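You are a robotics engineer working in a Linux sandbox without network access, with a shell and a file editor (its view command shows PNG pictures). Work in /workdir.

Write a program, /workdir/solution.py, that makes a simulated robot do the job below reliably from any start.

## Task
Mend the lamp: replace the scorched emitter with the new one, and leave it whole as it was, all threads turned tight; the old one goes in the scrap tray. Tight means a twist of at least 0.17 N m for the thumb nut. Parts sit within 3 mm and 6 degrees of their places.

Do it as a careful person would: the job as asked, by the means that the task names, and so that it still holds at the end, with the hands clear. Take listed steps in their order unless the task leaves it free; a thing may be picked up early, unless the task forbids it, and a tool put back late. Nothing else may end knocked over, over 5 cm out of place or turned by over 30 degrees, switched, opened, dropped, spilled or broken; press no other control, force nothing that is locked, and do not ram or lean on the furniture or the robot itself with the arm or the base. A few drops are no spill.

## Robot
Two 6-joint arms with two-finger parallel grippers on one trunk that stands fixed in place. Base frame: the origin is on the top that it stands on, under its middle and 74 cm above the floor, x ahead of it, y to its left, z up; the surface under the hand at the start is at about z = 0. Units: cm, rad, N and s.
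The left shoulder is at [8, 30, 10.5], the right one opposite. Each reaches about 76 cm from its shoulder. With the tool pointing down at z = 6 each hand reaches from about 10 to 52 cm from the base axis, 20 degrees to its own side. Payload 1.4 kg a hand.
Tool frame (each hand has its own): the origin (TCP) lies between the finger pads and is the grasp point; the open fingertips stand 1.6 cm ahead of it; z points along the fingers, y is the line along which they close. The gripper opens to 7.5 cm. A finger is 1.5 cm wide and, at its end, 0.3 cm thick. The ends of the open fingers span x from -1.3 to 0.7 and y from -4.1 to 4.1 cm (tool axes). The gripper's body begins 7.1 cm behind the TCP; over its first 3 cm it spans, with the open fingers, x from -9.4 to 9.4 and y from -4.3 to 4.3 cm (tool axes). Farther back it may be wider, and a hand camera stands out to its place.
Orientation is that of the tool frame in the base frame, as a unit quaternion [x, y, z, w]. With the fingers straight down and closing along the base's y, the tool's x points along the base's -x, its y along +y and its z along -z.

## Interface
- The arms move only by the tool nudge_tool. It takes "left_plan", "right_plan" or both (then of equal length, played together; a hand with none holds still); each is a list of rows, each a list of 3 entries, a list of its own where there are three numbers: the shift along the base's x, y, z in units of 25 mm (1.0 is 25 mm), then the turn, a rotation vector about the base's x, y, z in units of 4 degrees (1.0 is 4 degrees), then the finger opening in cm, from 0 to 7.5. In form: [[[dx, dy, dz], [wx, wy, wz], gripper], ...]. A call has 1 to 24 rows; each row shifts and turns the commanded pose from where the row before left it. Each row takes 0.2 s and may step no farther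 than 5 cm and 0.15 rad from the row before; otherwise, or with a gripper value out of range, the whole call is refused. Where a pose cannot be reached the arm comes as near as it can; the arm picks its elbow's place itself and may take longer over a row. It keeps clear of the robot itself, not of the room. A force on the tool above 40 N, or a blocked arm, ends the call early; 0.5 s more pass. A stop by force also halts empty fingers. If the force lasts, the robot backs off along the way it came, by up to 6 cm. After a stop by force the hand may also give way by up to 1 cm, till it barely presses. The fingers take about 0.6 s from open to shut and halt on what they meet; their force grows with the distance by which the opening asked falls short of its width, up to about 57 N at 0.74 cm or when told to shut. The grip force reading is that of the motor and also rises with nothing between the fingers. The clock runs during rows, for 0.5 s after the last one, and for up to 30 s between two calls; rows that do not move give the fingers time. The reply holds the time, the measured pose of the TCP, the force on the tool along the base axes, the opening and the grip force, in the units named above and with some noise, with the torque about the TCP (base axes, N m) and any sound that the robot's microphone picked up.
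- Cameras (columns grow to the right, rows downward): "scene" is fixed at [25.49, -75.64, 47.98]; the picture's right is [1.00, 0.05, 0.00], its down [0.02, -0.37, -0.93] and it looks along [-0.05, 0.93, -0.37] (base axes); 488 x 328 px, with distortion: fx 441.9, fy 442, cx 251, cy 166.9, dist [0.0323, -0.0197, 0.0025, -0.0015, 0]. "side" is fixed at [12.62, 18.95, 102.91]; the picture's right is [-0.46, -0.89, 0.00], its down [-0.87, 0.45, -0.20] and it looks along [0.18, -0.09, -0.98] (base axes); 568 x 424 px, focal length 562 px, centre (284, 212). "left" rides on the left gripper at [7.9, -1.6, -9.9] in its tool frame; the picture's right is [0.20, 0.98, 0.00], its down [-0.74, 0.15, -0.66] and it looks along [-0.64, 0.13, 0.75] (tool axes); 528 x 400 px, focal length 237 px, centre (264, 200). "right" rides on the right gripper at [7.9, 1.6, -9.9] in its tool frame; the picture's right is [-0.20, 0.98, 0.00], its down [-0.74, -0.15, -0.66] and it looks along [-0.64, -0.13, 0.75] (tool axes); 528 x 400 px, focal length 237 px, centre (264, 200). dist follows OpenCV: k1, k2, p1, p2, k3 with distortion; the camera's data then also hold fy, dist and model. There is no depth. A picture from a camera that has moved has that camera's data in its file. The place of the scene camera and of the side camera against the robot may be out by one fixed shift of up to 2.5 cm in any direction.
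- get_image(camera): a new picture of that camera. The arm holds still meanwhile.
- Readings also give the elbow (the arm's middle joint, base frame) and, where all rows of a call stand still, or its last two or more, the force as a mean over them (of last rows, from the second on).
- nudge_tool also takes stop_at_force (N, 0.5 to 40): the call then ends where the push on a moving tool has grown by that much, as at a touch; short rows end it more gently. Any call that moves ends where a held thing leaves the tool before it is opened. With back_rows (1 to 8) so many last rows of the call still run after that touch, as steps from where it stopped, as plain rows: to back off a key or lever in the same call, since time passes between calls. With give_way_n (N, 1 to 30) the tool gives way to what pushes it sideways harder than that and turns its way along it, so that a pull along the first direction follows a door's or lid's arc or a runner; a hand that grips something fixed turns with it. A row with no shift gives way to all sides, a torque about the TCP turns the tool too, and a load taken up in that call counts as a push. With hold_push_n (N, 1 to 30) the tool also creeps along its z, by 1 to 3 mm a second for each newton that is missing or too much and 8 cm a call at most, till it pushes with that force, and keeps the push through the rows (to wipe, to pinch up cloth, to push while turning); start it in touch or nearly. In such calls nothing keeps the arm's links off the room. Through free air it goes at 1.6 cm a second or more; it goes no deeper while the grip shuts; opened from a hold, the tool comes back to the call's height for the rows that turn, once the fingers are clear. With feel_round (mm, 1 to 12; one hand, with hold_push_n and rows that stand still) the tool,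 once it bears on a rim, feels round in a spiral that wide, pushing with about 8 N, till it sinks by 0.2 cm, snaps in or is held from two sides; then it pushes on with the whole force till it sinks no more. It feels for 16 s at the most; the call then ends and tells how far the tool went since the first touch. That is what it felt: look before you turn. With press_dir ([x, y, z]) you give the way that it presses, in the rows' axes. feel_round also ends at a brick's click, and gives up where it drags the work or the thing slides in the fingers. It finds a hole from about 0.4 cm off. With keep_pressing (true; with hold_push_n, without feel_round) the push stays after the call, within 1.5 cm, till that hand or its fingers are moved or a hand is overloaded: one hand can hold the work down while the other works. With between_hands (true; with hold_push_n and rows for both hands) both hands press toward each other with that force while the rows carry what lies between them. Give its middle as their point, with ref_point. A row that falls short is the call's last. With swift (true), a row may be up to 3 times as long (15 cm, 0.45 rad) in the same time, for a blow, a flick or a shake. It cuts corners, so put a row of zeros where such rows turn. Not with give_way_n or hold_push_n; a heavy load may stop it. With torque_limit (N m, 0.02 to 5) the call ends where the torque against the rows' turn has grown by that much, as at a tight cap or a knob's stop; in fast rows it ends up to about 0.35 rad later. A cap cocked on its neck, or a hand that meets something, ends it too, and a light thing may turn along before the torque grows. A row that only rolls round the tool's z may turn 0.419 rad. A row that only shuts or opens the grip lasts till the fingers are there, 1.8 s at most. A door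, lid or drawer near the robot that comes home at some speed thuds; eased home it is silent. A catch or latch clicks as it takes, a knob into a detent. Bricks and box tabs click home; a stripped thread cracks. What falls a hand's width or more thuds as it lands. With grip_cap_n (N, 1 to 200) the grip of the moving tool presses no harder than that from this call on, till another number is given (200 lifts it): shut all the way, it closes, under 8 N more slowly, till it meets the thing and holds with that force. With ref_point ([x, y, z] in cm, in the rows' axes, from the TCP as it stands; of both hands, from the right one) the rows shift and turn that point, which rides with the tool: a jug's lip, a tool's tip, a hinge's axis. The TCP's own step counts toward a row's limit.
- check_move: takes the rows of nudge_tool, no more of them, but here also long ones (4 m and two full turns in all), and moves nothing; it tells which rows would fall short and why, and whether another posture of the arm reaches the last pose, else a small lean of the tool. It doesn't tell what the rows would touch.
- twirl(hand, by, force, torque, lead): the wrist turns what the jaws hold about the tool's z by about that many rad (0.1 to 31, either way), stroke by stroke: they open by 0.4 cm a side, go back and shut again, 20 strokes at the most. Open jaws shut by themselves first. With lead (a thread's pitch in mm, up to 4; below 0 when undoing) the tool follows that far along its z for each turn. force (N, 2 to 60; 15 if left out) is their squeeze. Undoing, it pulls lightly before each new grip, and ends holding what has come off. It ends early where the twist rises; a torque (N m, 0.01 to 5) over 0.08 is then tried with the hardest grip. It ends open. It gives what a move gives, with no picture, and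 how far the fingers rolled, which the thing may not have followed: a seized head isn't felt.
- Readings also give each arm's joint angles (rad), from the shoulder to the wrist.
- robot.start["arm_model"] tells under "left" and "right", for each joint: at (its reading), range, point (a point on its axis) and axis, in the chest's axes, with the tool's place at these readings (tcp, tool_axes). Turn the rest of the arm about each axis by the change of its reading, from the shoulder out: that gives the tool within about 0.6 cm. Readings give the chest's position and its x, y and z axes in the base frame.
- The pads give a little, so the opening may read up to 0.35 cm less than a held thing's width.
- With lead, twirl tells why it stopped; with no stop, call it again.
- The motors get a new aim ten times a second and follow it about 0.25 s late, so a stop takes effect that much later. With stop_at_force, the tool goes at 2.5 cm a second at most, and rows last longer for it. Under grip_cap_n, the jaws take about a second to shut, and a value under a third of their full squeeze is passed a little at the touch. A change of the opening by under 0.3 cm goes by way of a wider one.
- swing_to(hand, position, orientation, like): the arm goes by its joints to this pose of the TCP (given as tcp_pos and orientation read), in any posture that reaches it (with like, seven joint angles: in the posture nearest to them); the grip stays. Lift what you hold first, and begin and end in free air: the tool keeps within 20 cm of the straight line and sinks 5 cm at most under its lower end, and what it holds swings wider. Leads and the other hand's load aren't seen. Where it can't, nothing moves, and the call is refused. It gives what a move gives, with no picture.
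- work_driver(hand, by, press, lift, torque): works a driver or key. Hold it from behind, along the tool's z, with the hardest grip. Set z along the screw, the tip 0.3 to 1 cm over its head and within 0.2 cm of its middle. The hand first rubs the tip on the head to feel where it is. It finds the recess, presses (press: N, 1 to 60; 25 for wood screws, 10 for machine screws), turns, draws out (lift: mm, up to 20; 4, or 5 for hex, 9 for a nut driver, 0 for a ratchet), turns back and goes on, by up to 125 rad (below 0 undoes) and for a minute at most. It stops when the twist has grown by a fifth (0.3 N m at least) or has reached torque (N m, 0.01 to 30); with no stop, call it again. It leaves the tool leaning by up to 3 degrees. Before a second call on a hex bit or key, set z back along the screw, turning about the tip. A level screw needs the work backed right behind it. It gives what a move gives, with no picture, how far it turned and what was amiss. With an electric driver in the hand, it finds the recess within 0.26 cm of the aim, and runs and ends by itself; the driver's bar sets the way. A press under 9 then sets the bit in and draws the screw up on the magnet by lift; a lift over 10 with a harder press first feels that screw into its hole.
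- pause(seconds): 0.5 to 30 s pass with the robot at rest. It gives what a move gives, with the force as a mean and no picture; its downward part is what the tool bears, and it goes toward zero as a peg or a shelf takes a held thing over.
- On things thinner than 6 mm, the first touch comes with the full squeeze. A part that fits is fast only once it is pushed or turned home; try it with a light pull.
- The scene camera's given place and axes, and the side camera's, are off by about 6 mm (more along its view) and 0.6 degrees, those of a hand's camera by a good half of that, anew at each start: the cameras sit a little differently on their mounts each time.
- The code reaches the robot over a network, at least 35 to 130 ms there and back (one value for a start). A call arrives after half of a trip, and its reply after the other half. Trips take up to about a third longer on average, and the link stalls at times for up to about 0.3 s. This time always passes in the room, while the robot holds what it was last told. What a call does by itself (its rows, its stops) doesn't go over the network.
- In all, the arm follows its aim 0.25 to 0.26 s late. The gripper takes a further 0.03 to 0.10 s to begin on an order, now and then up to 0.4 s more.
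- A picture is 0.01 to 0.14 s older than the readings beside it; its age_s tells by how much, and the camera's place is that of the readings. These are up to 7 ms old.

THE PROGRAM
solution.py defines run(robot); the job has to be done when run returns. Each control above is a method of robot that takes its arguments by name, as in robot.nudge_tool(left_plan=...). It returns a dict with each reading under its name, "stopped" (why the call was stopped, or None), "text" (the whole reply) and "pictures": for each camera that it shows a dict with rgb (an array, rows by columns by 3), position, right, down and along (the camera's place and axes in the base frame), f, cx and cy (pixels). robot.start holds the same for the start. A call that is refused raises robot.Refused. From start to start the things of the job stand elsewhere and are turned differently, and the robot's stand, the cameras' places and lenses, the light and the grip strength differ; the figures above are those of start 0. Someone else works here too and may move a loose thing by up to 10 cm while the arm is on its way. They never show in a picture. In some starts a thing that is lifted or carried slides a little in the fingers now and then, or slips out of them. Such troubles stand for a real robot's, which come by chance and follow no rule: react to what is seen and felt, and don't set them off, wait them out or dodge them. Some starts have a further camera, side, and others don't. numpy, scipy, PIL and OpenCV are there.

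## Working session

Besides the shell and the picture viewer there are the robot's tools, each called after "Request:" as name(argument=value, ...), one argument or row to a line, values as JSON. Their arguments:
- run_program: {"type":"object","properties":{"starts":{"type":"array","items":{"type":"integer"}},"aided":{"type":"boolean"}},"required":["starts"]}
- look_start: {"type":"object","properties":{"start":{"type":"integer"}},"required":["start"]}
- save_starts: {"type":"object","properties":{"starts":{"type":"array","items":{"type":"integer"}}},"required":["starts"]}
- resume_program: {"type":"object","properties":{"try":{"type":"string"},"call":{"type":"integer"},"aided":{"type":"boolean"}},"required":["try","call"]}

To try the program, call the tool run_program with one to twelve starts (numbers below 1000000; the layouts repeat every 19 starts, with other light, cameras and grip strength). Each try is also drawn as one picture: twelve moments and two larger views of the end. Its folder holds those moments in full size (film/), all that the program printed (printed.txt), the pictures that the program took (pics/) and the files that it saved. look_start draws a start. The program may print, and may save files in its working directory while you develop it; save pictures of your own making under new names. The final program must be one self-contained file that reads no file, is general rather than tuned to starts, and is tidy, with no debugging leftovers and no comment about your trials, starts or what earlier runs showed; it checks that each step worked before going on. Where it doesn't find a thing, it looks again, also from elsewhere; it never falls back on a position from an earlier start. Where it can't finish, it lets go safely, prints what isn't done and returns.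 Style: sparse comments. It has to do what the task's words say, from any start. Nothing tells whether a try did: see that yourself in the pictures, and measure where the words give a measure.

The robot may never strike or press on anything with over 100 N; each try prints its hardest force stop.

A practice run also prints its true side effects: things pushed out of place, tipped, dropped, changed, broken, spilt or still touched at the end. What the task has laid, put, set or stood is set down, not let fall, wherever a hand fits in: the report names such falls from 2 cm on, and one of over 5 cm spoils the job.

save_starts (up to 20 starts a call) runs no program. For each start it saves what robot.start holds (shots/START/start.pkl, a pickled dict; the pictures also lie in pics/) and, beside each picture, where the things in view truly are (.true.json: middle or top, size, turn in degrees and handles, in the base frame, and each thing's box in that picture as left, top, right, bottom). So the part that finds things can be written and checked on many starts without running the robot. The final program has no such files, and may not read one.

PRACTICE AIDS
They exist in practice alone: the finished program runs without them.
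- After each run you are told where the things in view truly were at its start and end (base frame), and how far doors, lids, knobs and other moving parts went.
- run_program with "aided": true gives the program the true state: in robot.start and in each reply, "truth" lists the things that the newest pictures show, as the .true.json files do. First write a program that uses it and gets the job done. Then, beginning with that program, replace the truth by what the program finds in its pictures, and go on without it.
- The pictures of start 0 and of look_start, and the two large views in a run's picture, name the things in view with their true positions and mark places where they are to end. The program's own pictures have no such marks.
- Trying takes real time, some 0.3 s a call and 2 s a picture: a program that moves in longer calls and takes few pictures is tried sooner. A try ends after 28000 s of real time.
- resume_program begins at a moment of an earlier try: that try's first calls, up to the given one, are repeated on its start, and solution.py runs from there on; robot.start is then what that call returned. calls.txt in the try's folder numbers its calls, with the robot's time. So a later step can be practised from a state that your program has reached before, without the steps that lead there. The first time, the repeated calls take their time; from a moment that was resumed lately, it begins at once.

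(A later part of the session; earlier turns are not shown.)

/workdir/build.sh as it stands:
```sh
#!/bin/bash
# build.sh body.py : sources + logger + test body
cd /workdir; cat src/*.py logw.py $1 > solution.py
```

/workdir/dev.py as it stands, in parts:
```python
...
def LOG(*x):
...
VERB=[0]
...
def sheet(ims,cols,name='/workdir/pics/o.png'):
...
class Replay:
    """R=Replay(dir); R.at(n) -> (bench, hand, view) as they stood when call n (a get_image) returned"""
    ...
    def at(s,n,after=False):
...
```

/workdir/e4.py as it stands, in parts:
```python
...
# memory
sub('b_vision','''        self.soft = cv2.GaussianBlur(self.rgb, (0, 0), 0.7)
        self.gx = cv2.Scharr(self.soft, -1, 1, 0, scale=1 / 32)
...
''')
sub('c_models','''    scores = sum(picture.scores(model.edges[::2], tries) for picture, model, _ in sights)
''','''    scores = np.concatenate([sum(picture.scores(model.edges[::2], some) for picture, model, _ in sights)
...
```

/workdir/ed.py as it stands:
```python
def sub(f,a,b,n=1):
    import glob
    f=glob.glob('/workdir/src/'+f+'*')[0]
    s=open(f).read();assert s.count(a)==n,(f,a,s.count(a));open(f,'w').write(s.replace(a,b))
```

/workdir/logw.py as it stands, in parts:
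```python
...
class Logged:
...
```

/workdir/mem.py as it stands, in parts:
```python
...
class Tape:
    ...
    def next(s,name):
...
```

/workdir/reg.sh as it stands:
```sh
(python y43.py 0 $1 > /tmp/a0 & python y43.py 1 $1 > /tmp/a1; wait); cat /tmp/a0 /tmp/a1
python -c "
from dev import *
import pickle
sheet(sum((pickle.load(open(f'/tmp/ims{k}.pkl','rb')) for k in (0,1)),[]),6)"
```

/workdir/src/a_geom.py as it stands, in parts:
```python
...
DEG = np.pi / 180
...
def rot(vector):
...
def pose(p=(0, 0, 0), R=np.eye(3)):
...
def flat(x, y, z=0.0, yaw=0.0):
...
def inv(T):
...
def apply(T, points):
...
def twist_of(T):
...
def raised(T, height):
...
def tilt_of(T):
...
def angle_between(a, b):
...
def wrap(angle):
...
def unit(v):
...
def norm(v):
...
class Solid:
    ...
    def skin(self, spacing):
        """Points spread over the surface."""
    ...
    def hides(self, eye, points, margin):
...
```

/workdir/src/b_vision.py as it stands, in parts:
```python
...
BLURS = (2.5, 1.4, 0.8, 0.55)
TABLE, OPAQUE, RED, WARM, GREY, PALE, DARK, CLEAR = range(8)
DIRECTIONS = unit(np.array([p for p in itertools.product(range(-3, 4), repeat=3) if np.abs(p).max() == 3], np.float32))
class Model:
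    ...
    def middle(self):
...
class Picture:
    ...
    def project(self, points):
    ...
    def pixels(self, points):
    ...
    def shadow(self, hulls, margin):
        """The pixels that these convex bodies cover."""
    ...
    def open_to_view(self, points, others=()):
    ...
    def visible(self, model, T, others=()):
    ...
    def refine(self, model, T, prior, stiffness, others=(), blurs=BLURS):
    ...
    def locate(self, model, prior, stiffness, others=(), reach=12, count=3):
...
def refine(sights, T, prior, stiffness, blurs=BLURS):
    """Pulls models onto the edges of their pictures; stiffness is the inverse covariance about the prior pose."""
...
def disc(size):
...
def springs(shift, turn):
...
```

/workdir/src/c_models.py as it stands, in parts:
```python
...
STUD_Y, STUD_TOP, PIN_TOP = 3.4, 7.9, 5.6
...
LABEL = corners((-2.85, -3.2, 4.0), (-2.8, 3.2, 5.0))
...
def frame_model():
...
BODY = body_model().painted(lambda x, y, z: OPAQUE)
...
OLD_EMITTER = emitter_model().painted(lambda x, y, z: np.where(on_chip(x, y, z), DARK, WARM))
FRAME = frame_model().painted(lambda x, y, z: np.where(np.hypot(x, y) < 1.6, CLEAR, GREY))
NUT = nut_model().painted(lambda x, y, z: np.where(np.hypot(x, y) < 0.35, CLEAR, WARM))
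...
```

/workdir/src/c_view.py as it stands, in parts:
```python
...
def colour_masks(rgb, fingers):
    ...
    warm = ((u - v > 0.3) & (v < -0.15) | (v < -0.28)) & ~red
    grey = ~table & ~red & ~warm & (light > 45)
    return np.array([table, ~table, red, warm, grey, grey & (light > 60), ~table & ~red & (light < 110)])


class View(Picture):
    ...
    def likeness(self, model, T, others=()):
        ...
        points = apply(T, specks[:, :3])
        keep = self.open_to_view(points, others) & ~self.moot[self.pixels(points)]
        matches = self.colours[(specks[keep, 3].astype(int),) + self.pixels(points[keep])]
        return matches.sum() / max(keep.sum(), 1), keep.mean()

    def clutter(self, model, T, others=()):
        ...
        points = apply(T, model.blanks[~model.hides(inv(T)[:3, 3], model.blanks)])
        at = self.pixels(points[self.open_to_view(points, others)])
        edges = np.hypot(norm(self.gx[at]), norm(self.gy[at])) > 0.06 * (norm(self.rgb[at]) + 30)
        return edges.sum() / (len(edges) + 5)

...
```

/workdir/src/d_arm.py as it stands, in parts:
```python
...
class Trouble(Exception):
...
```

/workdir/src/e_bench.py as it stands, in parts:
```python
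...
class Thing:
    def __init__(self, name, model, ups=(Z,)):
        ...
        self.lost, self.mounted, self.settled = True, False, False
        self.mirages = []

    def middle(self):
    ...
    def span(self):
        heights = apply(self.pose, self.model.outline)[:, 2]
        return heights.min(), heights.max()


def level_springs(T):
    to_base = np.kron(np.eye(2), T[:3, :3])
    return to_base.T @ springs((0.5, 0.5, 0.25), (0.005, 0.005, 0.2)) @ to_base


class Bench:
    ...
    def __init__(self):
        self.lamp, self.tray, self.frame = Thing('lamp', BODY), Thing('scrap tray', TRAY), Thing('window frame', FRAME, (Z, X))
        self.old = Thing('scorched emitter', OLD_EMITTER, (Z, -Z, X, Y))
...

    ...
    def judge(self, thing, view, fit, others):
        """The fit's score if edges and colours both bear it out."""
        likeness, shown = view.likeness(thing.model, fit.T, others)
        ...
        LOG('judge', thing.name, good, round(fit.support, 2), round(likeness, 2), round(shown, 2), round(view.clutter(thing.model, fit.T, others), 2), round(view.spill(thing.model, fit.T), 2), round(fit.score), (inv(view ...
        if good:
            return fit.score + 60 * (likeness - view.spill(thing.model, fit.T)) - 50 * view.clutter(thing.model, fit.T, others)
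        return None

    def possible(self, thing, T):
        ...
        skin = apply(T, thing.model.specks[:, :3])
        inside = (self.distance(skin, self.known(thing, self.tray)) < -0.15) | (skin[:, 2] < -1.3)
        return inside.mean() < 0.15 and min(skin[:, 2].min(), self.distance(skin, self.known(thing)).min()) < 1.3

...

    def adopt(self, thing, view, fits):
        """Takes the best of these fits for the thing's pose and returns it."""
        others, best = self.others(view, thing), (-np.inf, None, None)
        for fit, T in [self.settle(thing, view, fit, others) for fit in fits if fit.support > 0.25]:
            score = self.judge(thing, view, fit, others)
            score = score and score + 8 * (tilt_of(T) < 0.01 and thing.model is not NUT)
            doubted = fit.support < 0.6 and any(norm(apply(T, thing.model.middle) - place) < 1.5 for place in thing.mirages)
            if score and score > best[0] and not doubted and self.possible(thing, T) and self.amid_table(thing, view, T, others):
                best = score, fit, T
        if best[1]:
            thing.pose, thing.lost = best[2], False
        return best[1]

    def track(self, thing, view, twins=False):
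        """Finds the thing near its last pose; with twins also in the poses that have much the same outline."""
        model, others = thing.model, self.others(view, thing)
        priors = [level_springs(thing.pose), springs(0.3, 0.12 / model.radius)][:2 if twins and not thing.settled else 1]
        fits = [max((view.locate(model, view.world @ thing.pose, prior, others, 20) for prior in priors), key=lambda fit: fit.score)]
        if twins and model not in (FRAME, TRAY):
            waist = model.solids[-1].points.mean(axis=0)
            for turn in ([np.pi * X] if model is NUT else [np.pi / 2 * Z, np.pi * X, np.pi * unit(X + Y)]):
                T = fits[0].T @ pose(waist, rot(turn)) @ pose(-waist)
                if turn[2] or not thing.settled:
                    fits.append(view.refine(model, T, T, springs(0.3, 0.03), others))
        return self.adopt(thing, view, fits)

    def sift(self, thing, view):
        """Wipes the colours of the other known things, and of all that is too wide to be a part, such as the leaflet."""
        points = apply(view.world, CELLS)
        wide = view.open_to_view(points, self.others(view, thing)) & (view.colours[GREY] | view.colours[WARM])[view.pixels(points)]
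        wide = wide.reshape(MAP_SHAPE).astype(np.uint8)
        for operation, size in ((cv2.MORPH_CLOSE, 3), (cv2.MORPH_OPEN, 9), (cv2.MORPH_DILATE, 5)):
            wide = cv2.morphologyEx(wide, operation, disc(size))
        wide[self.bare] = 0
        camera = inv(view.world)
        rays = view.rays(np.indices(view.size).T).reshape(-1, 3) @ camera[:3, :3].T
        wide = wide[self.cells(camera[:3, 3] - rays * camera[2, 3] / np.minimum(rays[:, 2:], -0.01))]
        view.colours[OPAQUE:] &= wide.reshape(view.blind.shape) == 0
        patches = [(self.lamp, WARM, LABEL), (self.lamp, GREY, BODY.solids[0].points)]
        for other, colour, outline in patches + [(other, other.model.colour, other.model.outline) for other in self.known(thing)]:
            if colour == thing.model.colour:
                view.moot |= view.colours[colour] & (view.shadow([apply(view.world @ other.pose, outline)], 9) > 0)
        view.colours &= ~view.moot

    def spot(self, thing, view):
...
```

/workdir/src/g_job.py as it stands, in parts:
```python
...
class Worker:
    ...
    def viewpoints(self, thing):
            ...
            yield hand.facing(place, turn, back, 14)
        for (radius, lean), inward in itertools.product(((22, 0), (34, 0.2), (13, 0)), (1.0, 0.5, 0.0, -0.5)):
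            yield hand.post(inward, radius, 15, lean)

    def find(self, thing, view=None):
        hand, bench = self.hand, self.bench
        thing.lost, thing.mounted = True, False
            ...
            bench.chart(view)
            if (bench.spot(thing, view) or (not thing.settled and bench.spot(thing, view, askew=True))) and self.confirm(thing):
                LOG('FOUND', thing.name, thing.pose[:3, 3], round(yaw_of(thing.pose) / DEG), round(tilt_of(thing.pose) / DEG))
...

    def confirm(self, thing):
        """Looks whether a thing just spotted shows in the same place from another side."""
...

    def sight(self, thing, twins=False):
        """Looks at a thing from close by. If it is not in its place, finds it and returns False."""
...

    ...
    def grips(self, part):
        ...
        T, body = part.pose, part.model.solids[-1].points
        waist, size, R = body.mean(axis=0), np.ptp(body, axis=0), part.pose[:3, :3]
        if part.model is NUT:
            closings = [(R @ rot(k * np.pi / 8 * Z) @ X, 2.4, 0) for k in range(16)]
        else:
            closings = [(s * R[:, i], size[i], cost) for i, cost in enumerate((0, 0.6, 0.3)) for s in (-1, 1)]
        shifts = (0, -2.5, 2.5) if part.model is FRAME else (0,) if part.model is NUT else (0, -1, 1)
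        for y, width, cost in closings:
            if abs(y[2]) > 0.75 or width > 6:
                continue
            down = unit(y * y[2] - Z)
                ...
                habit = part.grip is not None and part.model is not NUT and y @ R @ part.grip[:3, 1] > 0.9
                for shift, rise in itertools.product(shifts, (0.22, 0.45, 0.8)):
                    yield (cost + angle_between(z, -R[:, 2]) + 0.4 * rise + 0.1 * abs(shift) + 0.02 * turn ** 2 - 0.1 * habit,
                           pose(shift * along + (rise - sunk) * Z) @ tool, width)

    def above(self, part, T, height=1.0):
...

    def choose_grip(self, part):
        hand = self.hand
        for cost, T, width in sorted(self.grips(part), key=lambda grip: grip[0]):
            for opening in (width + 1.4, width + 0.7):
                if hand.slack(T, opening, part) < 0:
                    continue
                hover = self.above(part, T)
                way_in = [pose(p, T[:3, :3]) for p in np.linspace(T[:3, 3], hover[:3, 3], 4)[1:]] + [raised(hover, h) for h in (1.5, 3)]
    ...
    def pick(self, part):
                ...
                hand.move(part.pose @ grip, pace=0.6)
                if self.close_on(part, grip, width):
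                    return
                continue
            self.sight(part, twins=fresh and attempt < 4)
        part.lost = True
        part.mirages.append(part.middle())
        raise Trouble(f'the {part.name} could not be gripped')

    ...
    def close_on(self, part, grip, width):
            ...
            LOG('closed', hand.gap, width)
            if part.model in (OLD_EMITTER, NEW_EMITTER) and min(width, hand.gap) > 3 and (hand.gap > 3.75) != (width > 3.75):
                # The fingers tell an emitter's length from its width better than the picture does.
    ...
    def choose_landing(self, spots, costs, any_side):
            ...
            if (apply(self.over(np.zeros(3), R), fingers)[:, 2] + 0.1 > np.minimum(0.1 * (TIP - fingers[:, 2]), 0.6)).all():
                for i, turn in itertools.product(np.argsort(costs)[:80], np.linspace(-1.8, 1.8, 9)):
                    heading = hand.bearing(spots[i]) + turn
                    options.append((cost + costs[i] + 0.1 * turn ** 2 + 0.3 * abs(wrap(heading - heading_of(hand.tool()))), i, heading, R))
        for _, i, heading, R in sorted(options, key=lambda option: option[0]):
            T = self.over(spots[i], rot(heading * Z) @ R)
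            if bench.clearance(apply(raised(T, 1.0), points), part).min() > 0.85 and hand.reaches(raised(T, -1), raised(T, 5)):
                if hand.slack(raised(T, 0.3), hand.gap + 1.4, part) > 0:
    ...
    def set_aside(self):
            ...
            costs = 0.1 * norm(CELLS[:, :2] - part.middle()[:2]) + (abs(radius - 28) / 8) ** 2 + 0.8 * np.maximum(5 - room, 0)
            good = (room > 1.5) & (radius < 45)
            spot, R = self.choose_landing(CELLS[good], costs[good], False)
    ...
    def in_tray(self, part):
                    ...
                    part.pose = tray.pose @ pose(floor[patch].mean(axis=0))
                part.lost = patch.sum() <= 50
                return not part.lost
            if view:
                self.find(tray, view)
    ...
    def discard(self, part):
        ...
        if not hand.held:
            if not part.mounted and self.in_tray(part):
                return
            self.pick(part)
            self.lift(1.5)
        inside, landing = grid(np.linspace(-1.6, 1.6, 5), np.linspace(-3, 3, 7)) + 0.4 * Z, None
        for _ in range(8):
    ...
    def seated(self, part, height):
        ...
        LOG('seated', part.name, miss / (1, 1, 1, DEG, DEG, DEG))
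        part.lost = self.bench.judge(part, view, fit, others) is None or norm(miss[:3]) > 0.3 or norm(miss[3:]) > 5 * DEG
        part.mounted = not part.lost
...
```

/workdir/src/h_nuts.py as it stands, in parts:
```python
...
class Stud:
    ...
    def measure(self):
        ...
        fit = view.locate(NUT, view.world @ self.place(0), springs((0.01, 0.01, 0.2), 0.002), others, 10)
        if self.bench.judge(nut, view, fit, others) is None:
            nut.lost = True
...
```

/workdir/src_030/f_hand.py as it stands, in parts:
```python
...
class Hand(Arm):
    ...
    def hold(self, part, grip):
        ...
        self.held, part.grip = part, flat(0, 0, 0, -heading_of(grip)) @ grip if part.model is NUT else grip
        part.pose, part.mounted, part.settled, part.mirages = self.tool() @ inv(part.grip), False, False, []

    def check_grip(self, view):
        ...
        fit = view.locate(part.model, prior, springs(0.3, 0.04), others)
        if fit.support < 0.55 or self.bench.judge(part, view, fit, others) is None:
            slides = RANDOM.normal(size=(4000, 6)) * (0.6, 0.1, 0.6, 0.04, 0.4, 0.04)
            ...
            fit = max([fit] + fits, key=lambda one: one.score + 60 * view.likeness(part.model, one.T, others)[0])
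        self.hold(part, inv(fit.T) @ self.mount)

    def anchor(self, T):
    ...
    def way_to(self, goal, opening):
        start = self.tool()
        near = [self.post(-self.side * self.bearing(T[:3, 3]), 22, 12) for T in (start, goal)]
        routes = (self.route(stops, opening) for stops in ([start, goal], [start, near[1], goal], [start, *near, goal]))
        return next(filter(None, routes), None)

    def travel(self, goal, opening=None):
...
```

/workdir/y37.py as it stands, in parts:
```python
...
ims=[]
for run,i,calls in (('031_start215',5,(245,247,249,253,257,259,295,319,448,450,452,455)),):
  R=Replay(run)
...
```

```bash
cd /workdir && python - <<'E'
from dev import *
ims=[]
for run,i,calls in (('031_start220',5,(337,339,343,351,391,399)),('030_start209',6,(134,136,138,140)),('031_start215',5,(396,400,412,425,428,430)),('031_start216',6,(162,164))):
  R=Replay(run)
  for n in calls:
    n=min(R.shots,key=lambda s:abs(s-n));b,h,v=R.at(n,True);t=b.things[i]
    c=t.middle() if '209' not in run else np.array([31.4,7.8,1.2])
    u=v.project(apply(v.world,c));a=np.clip(u-40,0,v.size-80).astype(int)
    im=cv2.resize(np.clip(v.rgb*1.5,0,255).astype(np.uint8)[a[1]:a[1]+80,a[0]:a[0]+80,::-1],None,fx=3,fy=3,interpolation=cv2.INTER_CUBIC)
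    cv2.putText(im,run[-3:]+' '+str(n),(3,14),0,0.5,(0,255,255),1);ims.append(im)
sheet(ims,6)
E
awk '$1>=337 && $1<=360' runs/031_start220/out.txt | cut -c1-110
```

```text
337 648 judge thumb nut True 0.57 0.84 1.0 25 [34.05 34.94  1.41] 90
337 648 judge thumb nut False 0.41 0.59 1.0 8 [33.93 32.98  1.43] 90
337 648 grip thumb nut 1.27 1.4 [33.97 33.61  2.19] 1.51 0.42
339 652 judge thumb nut True 0.69 0.96 1.0 30 [34.23 35.09  1.2 ] 90
341 654 judge thumb nut True 0.67 0.96 1.0 29 [34.22 35.11  1.27] 90
343 655 judge thumb nut True 0.67 0.95 1.0 29 [34.22 35.09  1.23] 90
347 659 judge thumb nut True 0.7 0.95 1.0 31 [34.21 35.21  1.26] 90
349 661 judge thumb nut True 0.69 0.95 1.0 30 [34.26 35.12  1.24] 90
353 665 judge thumb nut True 0.71 0.95 1.0 31 [34.23 35.19  1.29] 90
355 667 judge thumb nut True 0.68 0.95 1.0 30 [34.21 35.21  1.2 ] 90
359 671 judge thumb nut True 0.68 0.96 1.0 30 [34.26 35.2   1.26] 90
```

View /workdir/pics/o.png

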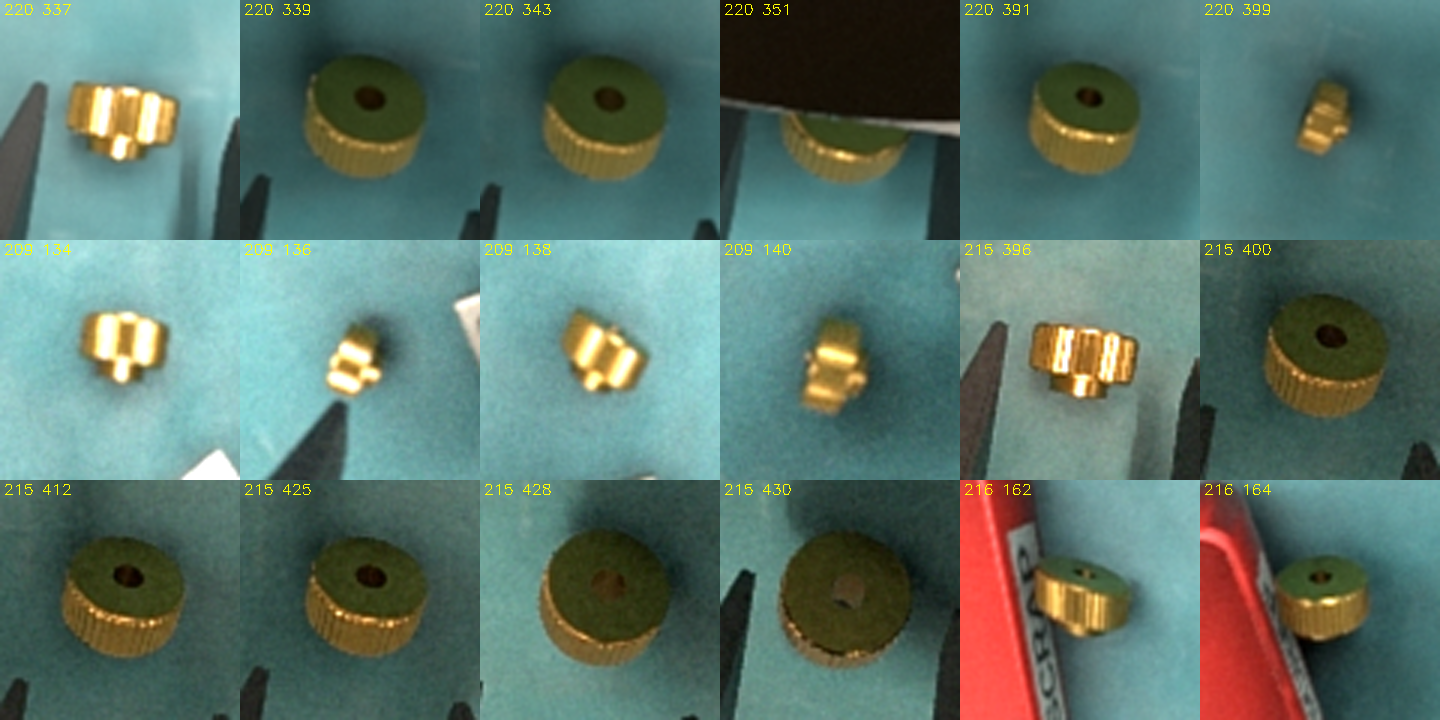

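```bash
cd /workdir && python - <<'E'
from ed import sub
sub('c_view',"""    grey = ~table & ~red & ~warm & (light > 45)
""","""    grey = ~table & ~red & ~warm & (light > 45)
    warm |= (light > 150) & (cv2.morphologyEx(warm.astype(np.uint8), cv2.MORPH_CLOSE, disc(7)) > 0)
""")
sub('c_view',"""    return np.array([table, ~table, red, warm, grey, grey & (light > 60), ~table & ~red & (light < 110)])
""","""    return np.array([table, ~table, red, warm, grey, grey & (light > 60), ~table & ~red & (light < 110), light < 40])
""")
sub('b_vision',"TABLE, OPAQUE, RED, WARM, GREY, PALE, DARK, CLEAR = range(8)","TABLE, OPAQUE, RED, WARM, GREY, PALE, DARK, BLACK, CLEAR = range(9)")
sub('c_view',"""        keep = self.open_to_view(points, others) & ~self.moot[self.pixels(points)]
        matches = self.colours[(specks[keep, 3].astype(int),) + self.pixels(points[keep])]
""","""        keep = self.open_to_view(points, others)
        at = self.pixels(points[keep])
        matches = np.maximum(self.colours[(specks[keep, 3].astype(int),) + at], 0.4 * (self.moot | self.colours[BLACK])[at])
""")
sub('c_view',"""        at = self.pixels(points[self.open_to_view(points, others)])
        edges =""","""        rows, keep = self.visible(model, T)
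        apart = (cdist(self.project(points), self.project(apply(T, rows[keep, :3]))) > 2.5).all(axis=1)
        at = self.pixels(points[apart & self.open_to_view(points, others)])
        edges =""")
sub('e_bench',"""        patches = [(self.lamp, WARM, LABEL), (self.lamp, GREY, BODY.solids[0].points)]
        for other, colour, outline in patches + [(other, other.model.colour, other.model.outline) for other in self.known(thing)]:
            if colour == thing.model.colour:
                view.moot |= view.colours[colour] & (view.shadow([apply(view.world @ other.pose, outline)], 9) > 0)
        view.colours &= ~view.moot
""","""
        def cover(other, outline, margin=9):
            return view.shadow([apply(view.world @ other.pose, outline)], margin) > 0
        colour, (plate, sink) = thing.model.colour, (solid.points for solid in BODY.solids[:2])
        covers = [cover(self.lamp, plate) & ~cover(self.lamp, sink, 1) if colour == GREY else cover(self.lamp, LABEL)]
        covers += [cover(other, other.model.outline) for other in self.known(thing) if other.model.colour == colour]
        view.moot |= view.colours[colour] & np.any(covers, axis=0)
        view.colours &= ~view.moot
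""")
sub('e_bench',"FRAME, (Z, X))","FRAME, (Z, X, Y))")
sub('e_bench',"< -0.15) | (skin[:, 2] < -1.3)\n        return inside.mean() < 0.15 and","< -0.25) | (skin[:, 2] < -1.3)\n        return inside.mean() < 0.07 and")

# grips
sub('e_bench',"        self.mirages = []\n","        self.mirages, self.fumbles = [], []\n")
sub('f_hand',"""        part.pose, part.mounted, part.settled, part.mirages = self.tool() @ inv(part.grip), False, False, []
""","""        part.pose, part.mounted, part.settled = self.tool() @ inv(part.grip), False, False
        part.mirages, part.fumbles = [], []
""")
sub('f_hand',"""        near = [self.post(-self.side * self.bearing(T[:3, 3]), 22, 12) for T in (start, goal)]
        routes = (self.route(stops, opening) for stops in ([start, goal], [start, near[1], goal], [start, *near, goal]))
        return next(filter(None, routes), None)
""","""        detours = [[]]
        for radius, ends in itertools.product((None, 22, 30), ([goal], [start], [start, goal])):
            detours.append([self.post(-self.side * self.bearing(T[:3, 3]), radius or norm(T[:2, 3] - self.foot), 12) for T in ends])
        return next(filter(None, (self.route([start, *stops, goal], opening) for stops in detours)), None)
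""")
sub('g_job',"""        waist, size, R = body.mean(axis=0), np.ptp(body, axis=0), part.pose[:3, :3]
        if part.model is NUT:
            closings = [(R @ rot(k * np.pi / 8 * Z) @ X, 2.4, 0) for k in range(16)]
        else:
            closings = [(s * R[:, i], size[i], cost) for i, cost in enumerate((0, 0.6, 0.3)) for s in (-1, 1)]
        shifts = (0, -2.5, 2.5) if part.model is FRAME else (0,) if part.model is NUT else (0, -1, 1)
        for y, width, cost in closings:
            if abs(y[2]) > 0.75 or width > 6:
""","""        waist, R, scrap = body.mean(axis=0), part.pose[:3, :3], part is self.bench.old
        closings = [(s * R[:, i], cost) for i, cost in enumerate((0, 0.6, 0.3 if scrap else 1.2)) for s in (-1, 1)]
        if part.model is NUT:
            closings[:4] = [(R @ rot(k * np.pi / 8 * Z) @ X, 0) for k in range(16)]
        # A tilted part can also be taken by its edges, with the fingers level.
        closings += [(unit(y * (1, 1, 0)), cost + 0.8) for y, cost in closings if 0.15 < abs(y[2]) < 0.7]
        shifts = (0, -2.5, 2.5) if part.model is FRAME else (0,) if part.model is NUT else (0, -1, 1)
        for y, cost in closings:
            width = np.ptp(apply(T, part.model.outline) @ y)
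            if abs(y[2]) > 0.75 or width > 6:
""")
sub('g_job',"""                for shift, rise in itertools.product(shifts, (0.22, 0.45, 0.8)):
                    yield (cost + angle_between(z, -R[:, 2]) + 0.4 * rise + 0.1 * abs(shift) + 0.02 * turn ** 2 - 0.1 * habit,
                           pose(shift * along + (rise - sunk) * Z) @ tool, width)
""","""                fumbled = sum(norm(twist_of(inv(S) @ tool) * (1, 1, 1, 6, 6, 6)) < 4 for S in part.fumbles)
                total = cost + angle_between(z, -Z if scrap else -R[:, 2]) + 0.02 * turn ** 2 - 0.1 * habit + 0.4 * fumbled
                for shift, rise in itertools.product(shifts, (0.22, 0.45, 0.8)):
                    yield total + 0.4 * rise + 0.1 * abs(shift), pose(shift * along + (rise - sunk) * Z) @ tool, width
""")
sub('g_job',"""    def choose_grip(self, part):
        hand = self.hand
        for cost, T, width in sorted(self.grips(part), key=lambda grip: grip[0]):
            for opening in (width + 1.4, width + 0.7):
                if hand.slack(T, opening, part) < 0:
                    continue
""","""    def shows(self, part, T):
        \"\"\"Whether the camera sees most of the part from the tool's pose T.\"\"\"
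        eye, points = apply(T, inv(self.hand.mount)[:3, 3]), apply(part.pose, part.model.specks[::4, :3])
        hidden = [other.model.hides(apply(inv(other.pose), eye), apply(inv(other.pose), points)) for other in self.bench.known(part)]
        return np.any(hidden, axis=0).mean() < 0.4

    def choose_grip(self, part):
        hand = self.hand
        for cost, T, width in sorted(self.grips(part), key=lambda grip: grip[0]):
            for opening in (width + 1.4, width + 0.7):
                if hand.slack(T, opening, part) < 0 or not self.shows(part, T):
                    continue
""")
sub('g_job',"""                if self.close_on(part, grip, width):
                    return
                continue
            self.sight(part, twins=fresh and attempt < 4)
""","""                if self.close_on(part, grip, width):
                    return
                part.fumbles, planned = part.fumbles + [planned @ grip], None
                continue
            if not self.sight(part, twins=fresh and attempt < 4):
                part.fumbles, planned = part.fumbles + [planned @ grip], None
""")
sub('g_job',"""            yield hand.post(inward, radius, 15, lean)
""","""            yield hand.post(inward, radius, 15, lean)
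        for inward, turn in itertools.product((0.9, 0.0), (-1.8, 1.8)):
            yield hand.post(inward, 18, 15) @ flat(0, 0, 0, turn)
""")
sub('g_job',"((22, 0), (34, 0.2), (13, 0))","((22, 0), (34, 0.2), (14, 0))")
sub('g_job',"""                for i, turn in itertools.product(np.argsort(costs)[:80], np.linspace(-1.8, 1.8, 9)):
""","""                for i, turn in itertools.product(np.argsort(costs)[:80], np.linspace(-1.8, 1.8, 9)):
""")
sub('g_job',"""        for _, i, heading, R in sorted(options, key=lambda option: option[0]):
            T = self.over(spots[i], rot(heading * Z) @ R)
            if bench""","""        for choosy, (_, i, heading, R) in itertools.product((not any_side, False), sorted(options, key=lambda option: option[0])):
            T = self.over(spots[i], rot(heading * Z) @ R)
            top = (T @ inv(part.grip))[:3, 2]
            if choosy and top[2] < 0.7:
                # A part that is not upright yet needs room for a leaning grip.
                regrip = downward(spots[i] + 2.4 * Z, heading if top[2] < -0.7 else np.arctan2(-top[1], -top[0]), 0.78)
                if not all(hand.slack(pose(d) @ regrip, 6, part) > 0 for d in (X, -X, Y, -Y)) or not hand.reaches(regrip):
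                    continue
            if bench""")
sub('g_job',"good = (room > 1.5) & (radius < 45)","good = (room > 1.5) & (radius < 45) & (CELLS % 2 == 0).all(axis=1)")
E
bash reg.sh
```

```text
030_start209 134 umb nut [31.4  7.8  1.2] 90 none
030_start216 124 umb nut [24.  -7.8  1.2] 154 tilt [23.6 -7.7  0.8] 103 0.38 54
030_start220 79 umb nut [31.  32.5  0.8] 0 tilt [31.  32.5  0.7] 180 0.48 76
030_start223 82 umb nut [34.2 27.   1.3] 142 tilt [34.3 27.   0.7] 180 0.34 57
031_start210 73 umb nut [33.9 -8.4  8.1] 9 tilt [34.1 -8.3  8.4] 90 0.36 61
031_start217 77 umb nut [33.  31.9  0.8] 0 tilt [32.8 31.9  0.7] 180 0.48 71
031_start217 177 w frame [30.7 43.2  4.6] 90 none
031_start217 187 w frame [30.7 43.2  4.6] 90 none
031_start217 190 w frame [30.7 43.2  4.6] 90 WRONG [33.2 40.4  3.3] 124 0.56 60
031_start220 399 umb nut [34.3 34.4  1.2] 90 none
{'tilt': 5, 'none': 4, 'WRONG': 1, 'ok': 35} 140
[(2, 107), (2, 108), (2, 121), (2, 122), (2, 126), (2, 128), (2, 129), (2, 130), (2, 131), (2, 138), (3, 69), (3, 77), (4, 122), (4, 122), (5, 58), (5, 61), (5, 66), (5, 67), (5, 68), (5, 69), (5, 72), (5, 73), (5, 74), (5, 76), (5, 82), (6, 44), (6, 47), (6, 48), (6, 57), (6, 58), (6, 68), (6, 73), (6, 75), (6, 76), (6, 81)]
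031_start216 77 umb nut [27.3  2.3  1.3] 144 tilt [27.2  1.9  1.2] 90 0.34 57
031_start216 85 umb nut [27.3  2.3  1.3] 144 tilt [27.2  2.3  1.2] 90 0.4 49
031_start216 87 umb nut [27.3  2.3  1.3] 144 tilt [27.3  2.6  0.7] 100 0.33 61
031_start216 212 w frame [25.1  0.9  3.6] 45 WRONG [ 29.9 -11.8   8.6] 73 0.47 30
031_start216 220 w frame [25.1  0.9  3.6] 45 none
031_start216 228 w frame [25.1  0.9  3.6] 45 WRONG [27.7  2.9  2.6] 122 0.44 46
031_start218 168 emitter [ 25.4 -13.4   1.2] 164 tilt [ 25.  -13.5   1.1] 130 0.52 66
031_start222 140 w frame [35.8 15.4  6.6] 52 WRONG [32.5 19.1  7.8] 97 0.78 33
031_start222 148 w frame [35.8 15.4  6.6] 52 WRONG [37.5 12.7  2.1] 61 0.43 38
031_start222 165 w frame [35.8 15.3  6.3] 51 WRONG [37.8 15.4  4.9] 118 0.75 48
031_start222 173 w frame [35.  15.2  6.3] 53 WRONG [39.7 15.2  3.6] 64 0.64 52
031_start222 188 w frame [34.8 15.3  6.3] 52 WRONG [38.3 14.9  4.2] 120 0.71 69
031_start222 206 w frame [32.1 12.2  1.1] 16 tilt [32.3 12.1  0.5] 0 0.47 67
031_start222 214 w frame [32.1 12.2  1.1] 16 WRONG [29.9 12.3  3.1] 89 0.38 13
{'ok': 22, 'WRONG': 8, 'tilt': 5, 'none': 1} 147
[(2, 113), (2, 119), (2, 122), (2, 125), (2, 143), (3, 73), (3, 77), (3, 78), (3, 83), (3, 85), (4, 86), (4, 95), (4, 95), (5, 60), (5, 63), (5, 69), (5, 69), (5, 72), (5, 73), (5, 75), (6, 59), (6, 72)]
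```

View /workdir/pics/o.png

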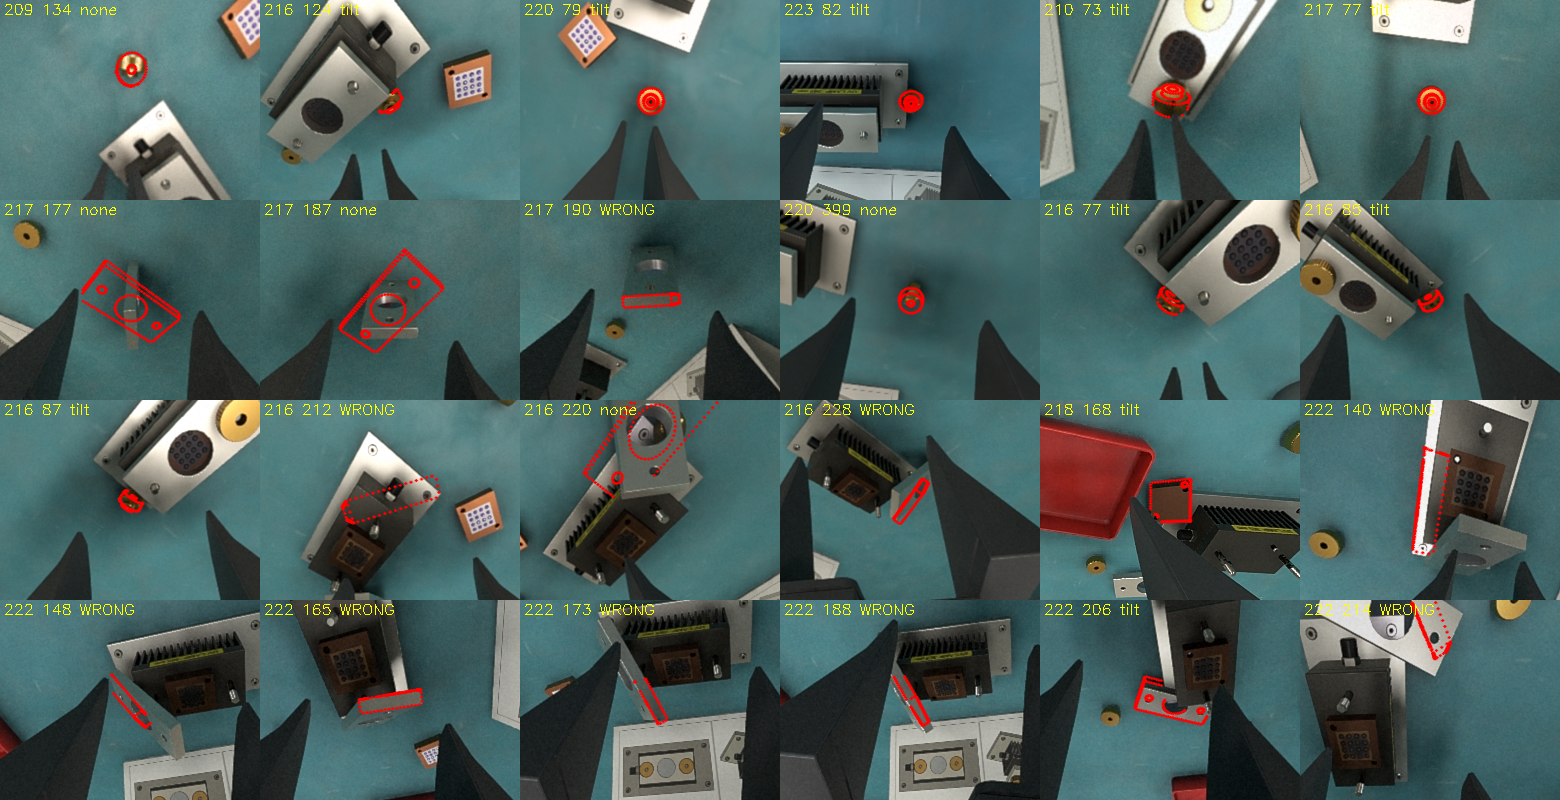

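```bash
cd /workdir && python - <<'E'
from ed import sub
sub('e_bench',"""        return heights.min(), heights.max()
""","""        return heights.min(), heights.max()

    def twins(self, T):
        \"\"\"The other poses that it may have with much the same outline.\"\"\"
        turns = [np.pi * X] if self.model is NUT else [np.pi / 2 * Z, np.pi * X, np.pi * unit(X + Y)] if self.model in EMITTERS else []
        waist = self.model.solids[-1].points.mean(axis=0)
        return [T @ pose(waist, rot(turn)) @ pose(-waist) for turn in turns if turn[2] or not self.settled]
""")
sub('c_models',"FRAME = frame_model()","EMITTERS = NEW_EMITTER, OLD_EMITTER\nFRAME = frame_model()")
sub('g_job',"part.model in (OLD_EMITTER, NEW_EMITTER)","part.model in EMITTERS")
s=open('src/e_bench.py').read()
i,j=s.index('    def adopt('),s.index('    def sift(')
s=s[:i]+'''    def adopt(self, thing, view, fits):
        """Takes the best of these fits for the thing's pose and returns it. The first has a head start."""
        others, rated = self.others(view, thing), []
        for i, fit in enumerate(fits):
            if fit.support > 0.25:
                fit, T = self.settle(thing, view, fit, others)
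                fit.score = self.judge(thing, view, fit, others)
                doubted = fit.support < 0.55 and any(norm(apply(T, thing.model.middle) - place) < 1.5 for place in thing.mirages)
                if fit.score > 0 and not doubted and self.possible(thing, T) and self.amid_table(thing, view, T, others):
                    fit.score += 8 * (tilt_of(T) < 0.01 and thing.model is not NUT)
                    rated.append((fit.score + 4 * (i == 0), fit, T))
        if not rated:
            return None
        _, fit, thing.pose = max(rated, key=lambda one: one[0])
        thing.lost = False
        return fit

    def track(self, thing, view, twins=False):
        """Finds the thing near its last pose, or near that pose's twins."""
        model, others = thing.model, self.others(view, thing)
        priors = [level_springs(thing.pose), springs(0.3, 0.12 / model.radius)][:1 if thing.settled else 2]
        fit = max((view.locate(model, view.world @ thing.pose, prior, others, 20) for prior in priors), key=lambda one: one.score)
        rivals = [view.refine(model, T, T, springs(0.3, 0.03), others) for T in thing.twins(fit.T) if twins]
        return self.adopt(thing, view, [fit] + rivals)

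    def weigh(self, thing, guesses, views):
        """Takes the guess at the thing's pose that the views together bear out best. Returns its fits in them."""
        trials = []
        for guess in guesses:
            trials.append([])
            for view in views:
                thing.pose = guess
                fit = self.track(thing, view)
                trials[-1] += [(fit, thing.pose)] if fit else []
        best = max(trials, key=lambda trial: sum(max(fit.score - 35, 1) for fit, _ in trial))
        thing.pose = max(best, key=lambda pair: pair[0].score, default=(None, guesses[0]))[1]
        return [fit for fit, _ in best]

'''+s[j:]
s=s.replace("""        if good:
            return fit.score + 60 * (likeness - view.spill(thing.model, fit.T)) - 50 * view.clutter(thing.model, fit.T, others)
        return None
""","""        if not good:
            return 0
        return max(1, fit.score + 60 * (likeness - view.spill(thing.model, fit.T)) - 50 * view.clutter(thing.model, fit.T, others))
""").replace("The fit's score if edges and colours both bear it out.","The fit's score if edges and colours both bear it out, else 0.")
open('src/e_bench.py','w').write(s)
sub('f_hand',"or self.bench.judge(part, view, fit, others) is None:","or not self.bench.judge(part, view, fit, others):")
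sub('g_job',"self.bench.judge(part, view, fit, others) is None or","not self.bench.judge(part, view, fit, others) or")
sub('h_nuts',"if self.bench.judge(nut, view, fit, others) is None:","if not self.bench.judge(nut, view, fit, others):")
sub('f_hand',"""        self.hold(part, inv(fit.T) @ self.mount)
""","""        if part.model is NUT and view.clutter(NUT, fit.T, others) > 0.3:
            rival = view.locate(NUT, part.twins(prior)[0], springs(0.3, 0.04), others)
            fit = max(fit, rival, key=lambda one: self.bench.judge(part, view, one, others))
        self.hold(part, inv(fit.T) @ self.mount)
""")
s=open('src/g_job.py').read()
i,j=s.index('    def confirm('),s.index('    def sight(')
s=s[:i]+'''    def confirm(self, thing, view):
        """Looks at a thing just spotted from other sides, till one pose fits the views."""
        hand, bench, place = self.hand, self.bench, thing.middle()
        seen_from = wrap(np.arctan2(*(place - inv(view.world)[:3, 3])[1::-1]) - hand.bearing(place))
        turns = [turn for turn in (0, -1.0, 1.0, -1.7, 1.7) if abs(turn - seen_from) > 0.6][:3]
        views, guesses, sure = [view], [thing.pose] + thing.twins(thing.pose), False
        for view in filter(None, (hand.look_from(hand.facing(place, turn, 2, place[2] + 5)) for turn in turns)):
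            bench.chart(view)
            views.append(view)
            if bench.spot(thing, view):
                guesses += [thing.pose] + thing.twins(thing.pose)
            fits = bench.weigh(thing, guesses, views)
            sure = len(fits) > 1 and any(fit.support > 0.45 and fit.score > 45 + 8 * min(thing.model.radius, 5) for fit in fits)
            LOG('confirm', sure, thing.middle(), round(tilt_of(thing.pose) / DEG), len(views), [(round(fit.support, 2), round(fit.score)) for fit in fits])
            if sure and len(fits) == len(views) and (len(views) > 2 or bench.resting(thing, thing.pose) is not None):
                break
            if len(fits) < len(views) - 1:
                break
        thing.lost = not sure
        thing.mirages += [] if sure else [place]
        return sure

'''+s[j:]
s=s.replace("if (bench.spot(thing, view) or (not thing.settled and bench.spot(thing, view, askew=True))) and self.confirm(thing):","if bench.spot(thing, view) and self.confirm(thing, view):")
s=s.replace("""            if not part.mounted and self.in_tray(part):
                return
            self.pick(part)
            self.lift(1.5)
""","""            if part.settled and self.in_tray(part):
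                return
            try:
                self.pick(part)
            except Trouble:
                # What has fallen into the tray is set down anew only if the fingers get at it.
                self.back_off()
                if part.mounted or not self.in_tray(part):
                    raise
                return
            self.lift(1.5)
""").replace("""                part.lost = patch.sum() <= 50
                return not part.lost
""","""                part.lost, part.settled = patch.sum() <= 50, patch.sum() > 50
                return part.settled
""")
open('src/g_job.py','w').write(s)
E
cat > y46.py <<'E'
from dev import *
import time
np.set_printoptions(precision=2,suppress=True,legacy='1.25');VERB[0]=1
for run,n,i in (('031_start223',330,2),('031_start222',262,4),('031_start216',315,3),('031_start220',337,5),('031_start210',85,5)):
    b,h,v=Replay(run).at(n,True);w=Worker(h);t=b.things[i];t.lost=False;t0=time.time()
    try: w.choose_grip(t)
    except Trouble as e: print(e)
    print(run,time.time()-t0)
for run,n in (('031_start220',330),('031_start215',406),('031_start215',434),('031_start215',455)):
    b,h,v=Replay(run).at(n,True);w=Worker(h);t0=time.time()
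    def tr(G,o=None): print('go',G[:3,3],round(heading_of(G),2),round(np.pi-tilt_of(G),2),(G@inv(h.held.grip))[:3,2],h.way_to(G,0) is not None,time.time()-t0);raise Trouble('')
    h.travel=tr
    try: w.set_aside()
    except Trouble as e: print(e)
E
python y46.py; python y44.py 031_start218 180 | grep -E 'False|True' | sed -n 7p
```

```text
grip window frame 1.26 1.4 [35.01 32.74  2.54] -1.71 0.01
031_start223 1.8990516662597656
grip new emitter 3.15 0.7 [42.72 22.21  1.82] -1.65 0.72
031_start222 0.964348554611206
grip scorched emitter -0.01 0.7 [20.29 -2.45  1.81] 1.14 0.0
031_start216 0.027734041213989258
grip thumb nut 1.33 1.4 [33.97 33.68  2.2 ] 1.51 0.36
031_start220 0.4670281410217285
grip thumb nut 0.09 1.4 [33.84 -8.22  9.07] 0.62 0.16
031_start210 0.07784104347229004
aside thumb nut [30. 36.  0.]
go [30.79 35.37  5.42] -0.66 0.55 [-0.79  0.6  -0.09] True 1.073775053024292

aside thumb nut [32. 34.  0.]
go [31.8  33.62  5.17] 1.05 0.35 [-0.48 -0.88  0.  ] True 0.3902449607849121

aside thumb nut [32. 34.  0.]
go [32.01 34.99  4.97] 1.51 0.53 [-0.01 -0.3   0.96] True 0.623284101486206

aside thumb nut [32. 34.  0.]
go [32.03 34.    4.82] 0.15 0.01 [ 0. -0.  1.] True 0.7575881481170654

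 [  0.     0.     0.     1.  ]] [ 0.2  -0.57  2.46  0.85  1.35 -0.54] True
```

```bash
cd /workdir && python - <<'E'
from ed import sub
sub('e_bench',"def track(self, thing, view, twins=False):","def track(self, thing, view, loose=False, twins=False):")
sub('e_bench',"[:1 if thing.settled else 2]","[:2 if loose and not thing.settled else 1]")
sub('e_bench',"fit = self.track(thing, view)\n","fit = self.track(thing, view, loose=True)\n")
sub('g_job',"self.bench.track(thing, view, twins)","self.bench.track(thing, view, twins, twins)")
E
grep -B3 -A0 'slipped out\|slid in' runs/02[3-8]*/out.txt | grep -v judge | cut -c6-150 | tail -50
```

```text
023_start106/out.txt-248 473 aside thumb nut [32. 35.  0.]
023_start106/out.txt-249 476 SAYS ['stopped in row 6 (left hand): the held thing left the tool; the commanded pose is now the measured one']
023_start106/out.txt:250 477 TROUBLE the thumb nut slipped out

024_start111/out.txt-383 618 lamp 0.63 348 [ 0.13 -0.06 -0.06  0.1   0.22 -0.31]
024_start111/out.txt-383 618 miss [ 0.09  0.08  0.45 -0.69 -0.18 -0.  ]
024_start111/out.txt:383 618 TROUBLE the thumb nut slid in the fingers

025_start100/out.txt-201 397 held [-0.01  0.08  0.17] 0.5
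025_start100/out.txt-202 400 SAYS ['stopped in row 10 (right hand): the held thing left the tool; the commanded pose is now the measured one']
025_start100/out.txt:203 401 TROUBLE the window frame slipped out

025_start108/out.txt-350 538 lamp 0.78 177 [ 0.05  0.02 -0.01  0.2   0.27  0.03]
025_start108/out.txt-350 538 miss [-0.05  0.09  0.32  1.32  0.89 -0.01]
025_start108/out.txt:350 538 TROUBLE the thumb nut slid in the fingers

025_start108/out.txt-408 600 lamp 0.76 192 [ 0.13  0.03 -0.04  0.23  0.21  0.07]
025_start108/out.txt-408 600 miss [ 0.02  0.04  0.36  0.27 -0.59  0.  ]
025_start108/out.txt:408 600 TROUBLE the thumb nut slid in the fingers

025_start108/out.txt-422 614 lamp 0.76 192 [ 0.09  0.04 -0.03  0.26  0.15 -0.04]
025_start108/out.txt-422 614 miss [ 0.17  0.16  0.31  1.65 -2.13  0.03]
025_start108/out.txt:422 614 TROUBLE the thumb nut slid in the fingers

025_start108/out.txt-590 840 lamp 0.8 293 [ 0.15  0.01  0.06  0.1  -0.14  0.14]
025_start108/out.txt-590 840 miss [ 0.    0.15  0.44  0.37  0.37 -0.  ]
025_start108/out.txt:590 840 TROUBLE the thumb nut slid in the fingers

027_start210/out.txt-147 330 at [-0.1   0.02 -0.17  0.12 -0.34 -0.03]
027_start210/out.txt-149 332 closed 3.56 3.6
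027_start210/out.txt-151 337 SAYS ['stopped in row 10 (right hand): the held thing left the tool; the commanded pose is now the measured one']
027_start210/out.txt:152 338 TROUBLE the scorched emitter slipped out

027_start211/out.txt-167 363 at [-0.11 -0.07 -0.35 -0.52 -0.04 -0.03]
027_start211/out.txt-169 365 closed 3.53 3.6
027_start211/out.txt:170 367 TROUBLE the new emitter slipped out

028_start213/out.txt-301 630 lamp 0.65 294 [ 0.1  -0.08 -0.11  0.32  0.03  0.14]
028_start213/out.txt-301 630 miss [ 0.21 -0.13  1.37  0.75 -0.88  0.01]
028_start213/out.txt:301 630 TROUBLE the thumb nut slid in the fingers

028_start219/out.txt-153 355 at [-0.15 -0.1  -0.23  0.35 -0.23  0.01]
028_start219/out.txt-155 358 closed 3.56 3.6
028_start219/out.txt-157 364 SAYS ['stopped in row 11 (right hand): the held thing left the tool; the commanded pose is now the measured one']
028_start219/out.txt:158 365 TROUBLE the scorched emitter slipped out

028_start219/out.txt-709 1738 held [-0.02  0.02  0.22] 0.9
028_start219/out.txt-711 1742 lamp 0.66 368 [ 0.09 -0.02 -0.01  0.02  0.55 -0.11]
028_start219/out.txt-711 1742 miss [ -0.59   0.44   2.07  32.07  49.65 -16.58]
028_start219/out.txt:711 1742 TROUBLE the thumb nut slid in the fingers
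```

```bash
cd /workdir && cat > body_drill.py <<'E'

# practice only: lets parts fall on their way, to exercise the recovery
def _drop(w,part,seat,r):
    s=w.hand;G=raised(seat,STUD_TOP+1.0-seat[2,3])
    here=s.tool();goal=downward(G[:3,3]+1.8*Z,heading_of(here))
    path=s.way_to(goal,0) or [goal]
    wt=np.array([1/(3+norm(T[:2,3]-s.bench.lamp.pose[:2,3])) for T in path])
    for _ in range(20):
        T=path[r.choice(len(path),p=wt/wt.sum())]
        T=pose(T[:3,3]+np.r_[r.uniform(-1.5,1.5,2),r.uniform(0,.5)],T[:3,:3]@rot(r.uniform(-1,1,3)*(.1,.3,.3)))
        p=s.way_to(T,6)
        if p: s.move(*p);break
    o=s.opening;at=part.middle()
    s.held,part.lost=None,True;s.fingers(s.gap+0.8);s.send([s.q]*3);s.fingers(o)
    LOG('DROP',part.name,at)
def _drill(w,part,seat,n,r):
    for _ in range(n):
        t0=Logged.t
        try:
            if not w.hand.held: persist(w,lambda:w.take_squarely(part) if part is not w.bench.old else (w.pick(part),w.lift(1.5)),3)
            _drop(w,part,seat,r);t0=Logged.t
            if part is w.bench.old: persist(w,lambda:w.discard(part),3)
            else: persist(w,lambda:w.take_squarely(part),3)
            LOG('RESULT ok',part.name,round(Logged.t-t0))
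        except Trouble as e:
            LOG('RESULT FAIL',part.name,round(Logged.t-t0),e);w.back_off();break
    if w.hand.held: persist(w,lambda:w.hand.held and w.set_aside())
def _run(robot):
    r=np.random.default_rng(int(robot.start['pictures']['scene']['rgb'].astype(np.int64).sum())+SEED)
    bench=Bench();hand,view,fit=choose_hand([Hand(robot,name,bench) for name in ('right','left')])
    w=Worker(hand);w.survey(view,fit);studs=[Stud(w,nut) for nut in bench.nuts]
    LOG('STEP','a b c d');persist(w,studs[0].undo);persist(w,studs[1].undo)
    for i in (0,1): _drill(w,bench.nuts[i],studs[i].seat,2,r)
    persist(w,lambda:w.clear_away(bench.frame))
    _drill(w,bench.old,bench.lamp.pose,2,r)
    _drill(w,bench.new,bench.lamp.pose,2,r)
    _drill(w,bench.frame,bench.lamp.pose,3,r)
LIMIT=1700;SEED=0
E
cat > dr.sh <<'E'
#!/bin/bash
for d in runs/$1*; do echo "== $d"; awk '$3=="DROP"{printf "%s ",$1;f=""} $3=="FOUND"{f=f" "$NF} $3=="TROUBLE"{f=f" T"} $3=="RESULT"{print $1,$4,$6,$7"s",$8,$9,$10,$11,$12,$13,$14,"|",substr(f,1,60)} /Error|Interrupt:/{print}' $d/out.txt | tr -s ' '; done
E
chmod +x dr.sh; ./build.sh body_drill.py; python mem.py 031_start215 140 | tail -4
```

```text
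call 12 peak MB 198 cpu 4.0
call 20 peak MB 214 cpu 5.5
call 28 peak MB 231 cpu 22.4
cpu 31.661374692
```

```bash
cd /workdir && cat mem.py | head -30; tail -12 $(ls -t /tmp/*/out.txt /tmp/out.txt out.txt 2>/dev/null | head -1) | cut -c1-150
```

```text
# replays the logged replies of a run through the present sources; prints memory and time
import sys,resource,pickle,time
from dev import *
class Tape:
    class Refused(Exception): pass
    def __init__(s,run,stop):
        s.f=open(f'/workdir/runs/{run}/log.pkl','rb');s.n=-1;s.stop=stop;s.peak=0;s.start=s.next('start')
    def next(s,name):
        s.n+=1;p=resource.getrusage(0).ru_maxrss//1024
        if p>s.peak+8: s.peak=p;print('call',s.n,'peak MB',p,'cpu',round(time.process_time(),1))
        if s.n>s.stop: raise SystemExit
        n,k,o=pickle.load(s.f)
        if n!=name: print('diverged at',s.n,time.process_time());raise SystemExit
        for p in o['pictures'].values(): p['rgb']=cv2.imdecode(np.frombuffer(p['rgb'],np.uint8),1)
        return o
    def __getattr__(s,n): return lambda **k:s.next(n)
if __name__=='__main__':
    try: run(Tape(sys.argv[1],int(sys.argv[2])))
    finally: print('cpu',time.process_time())
```

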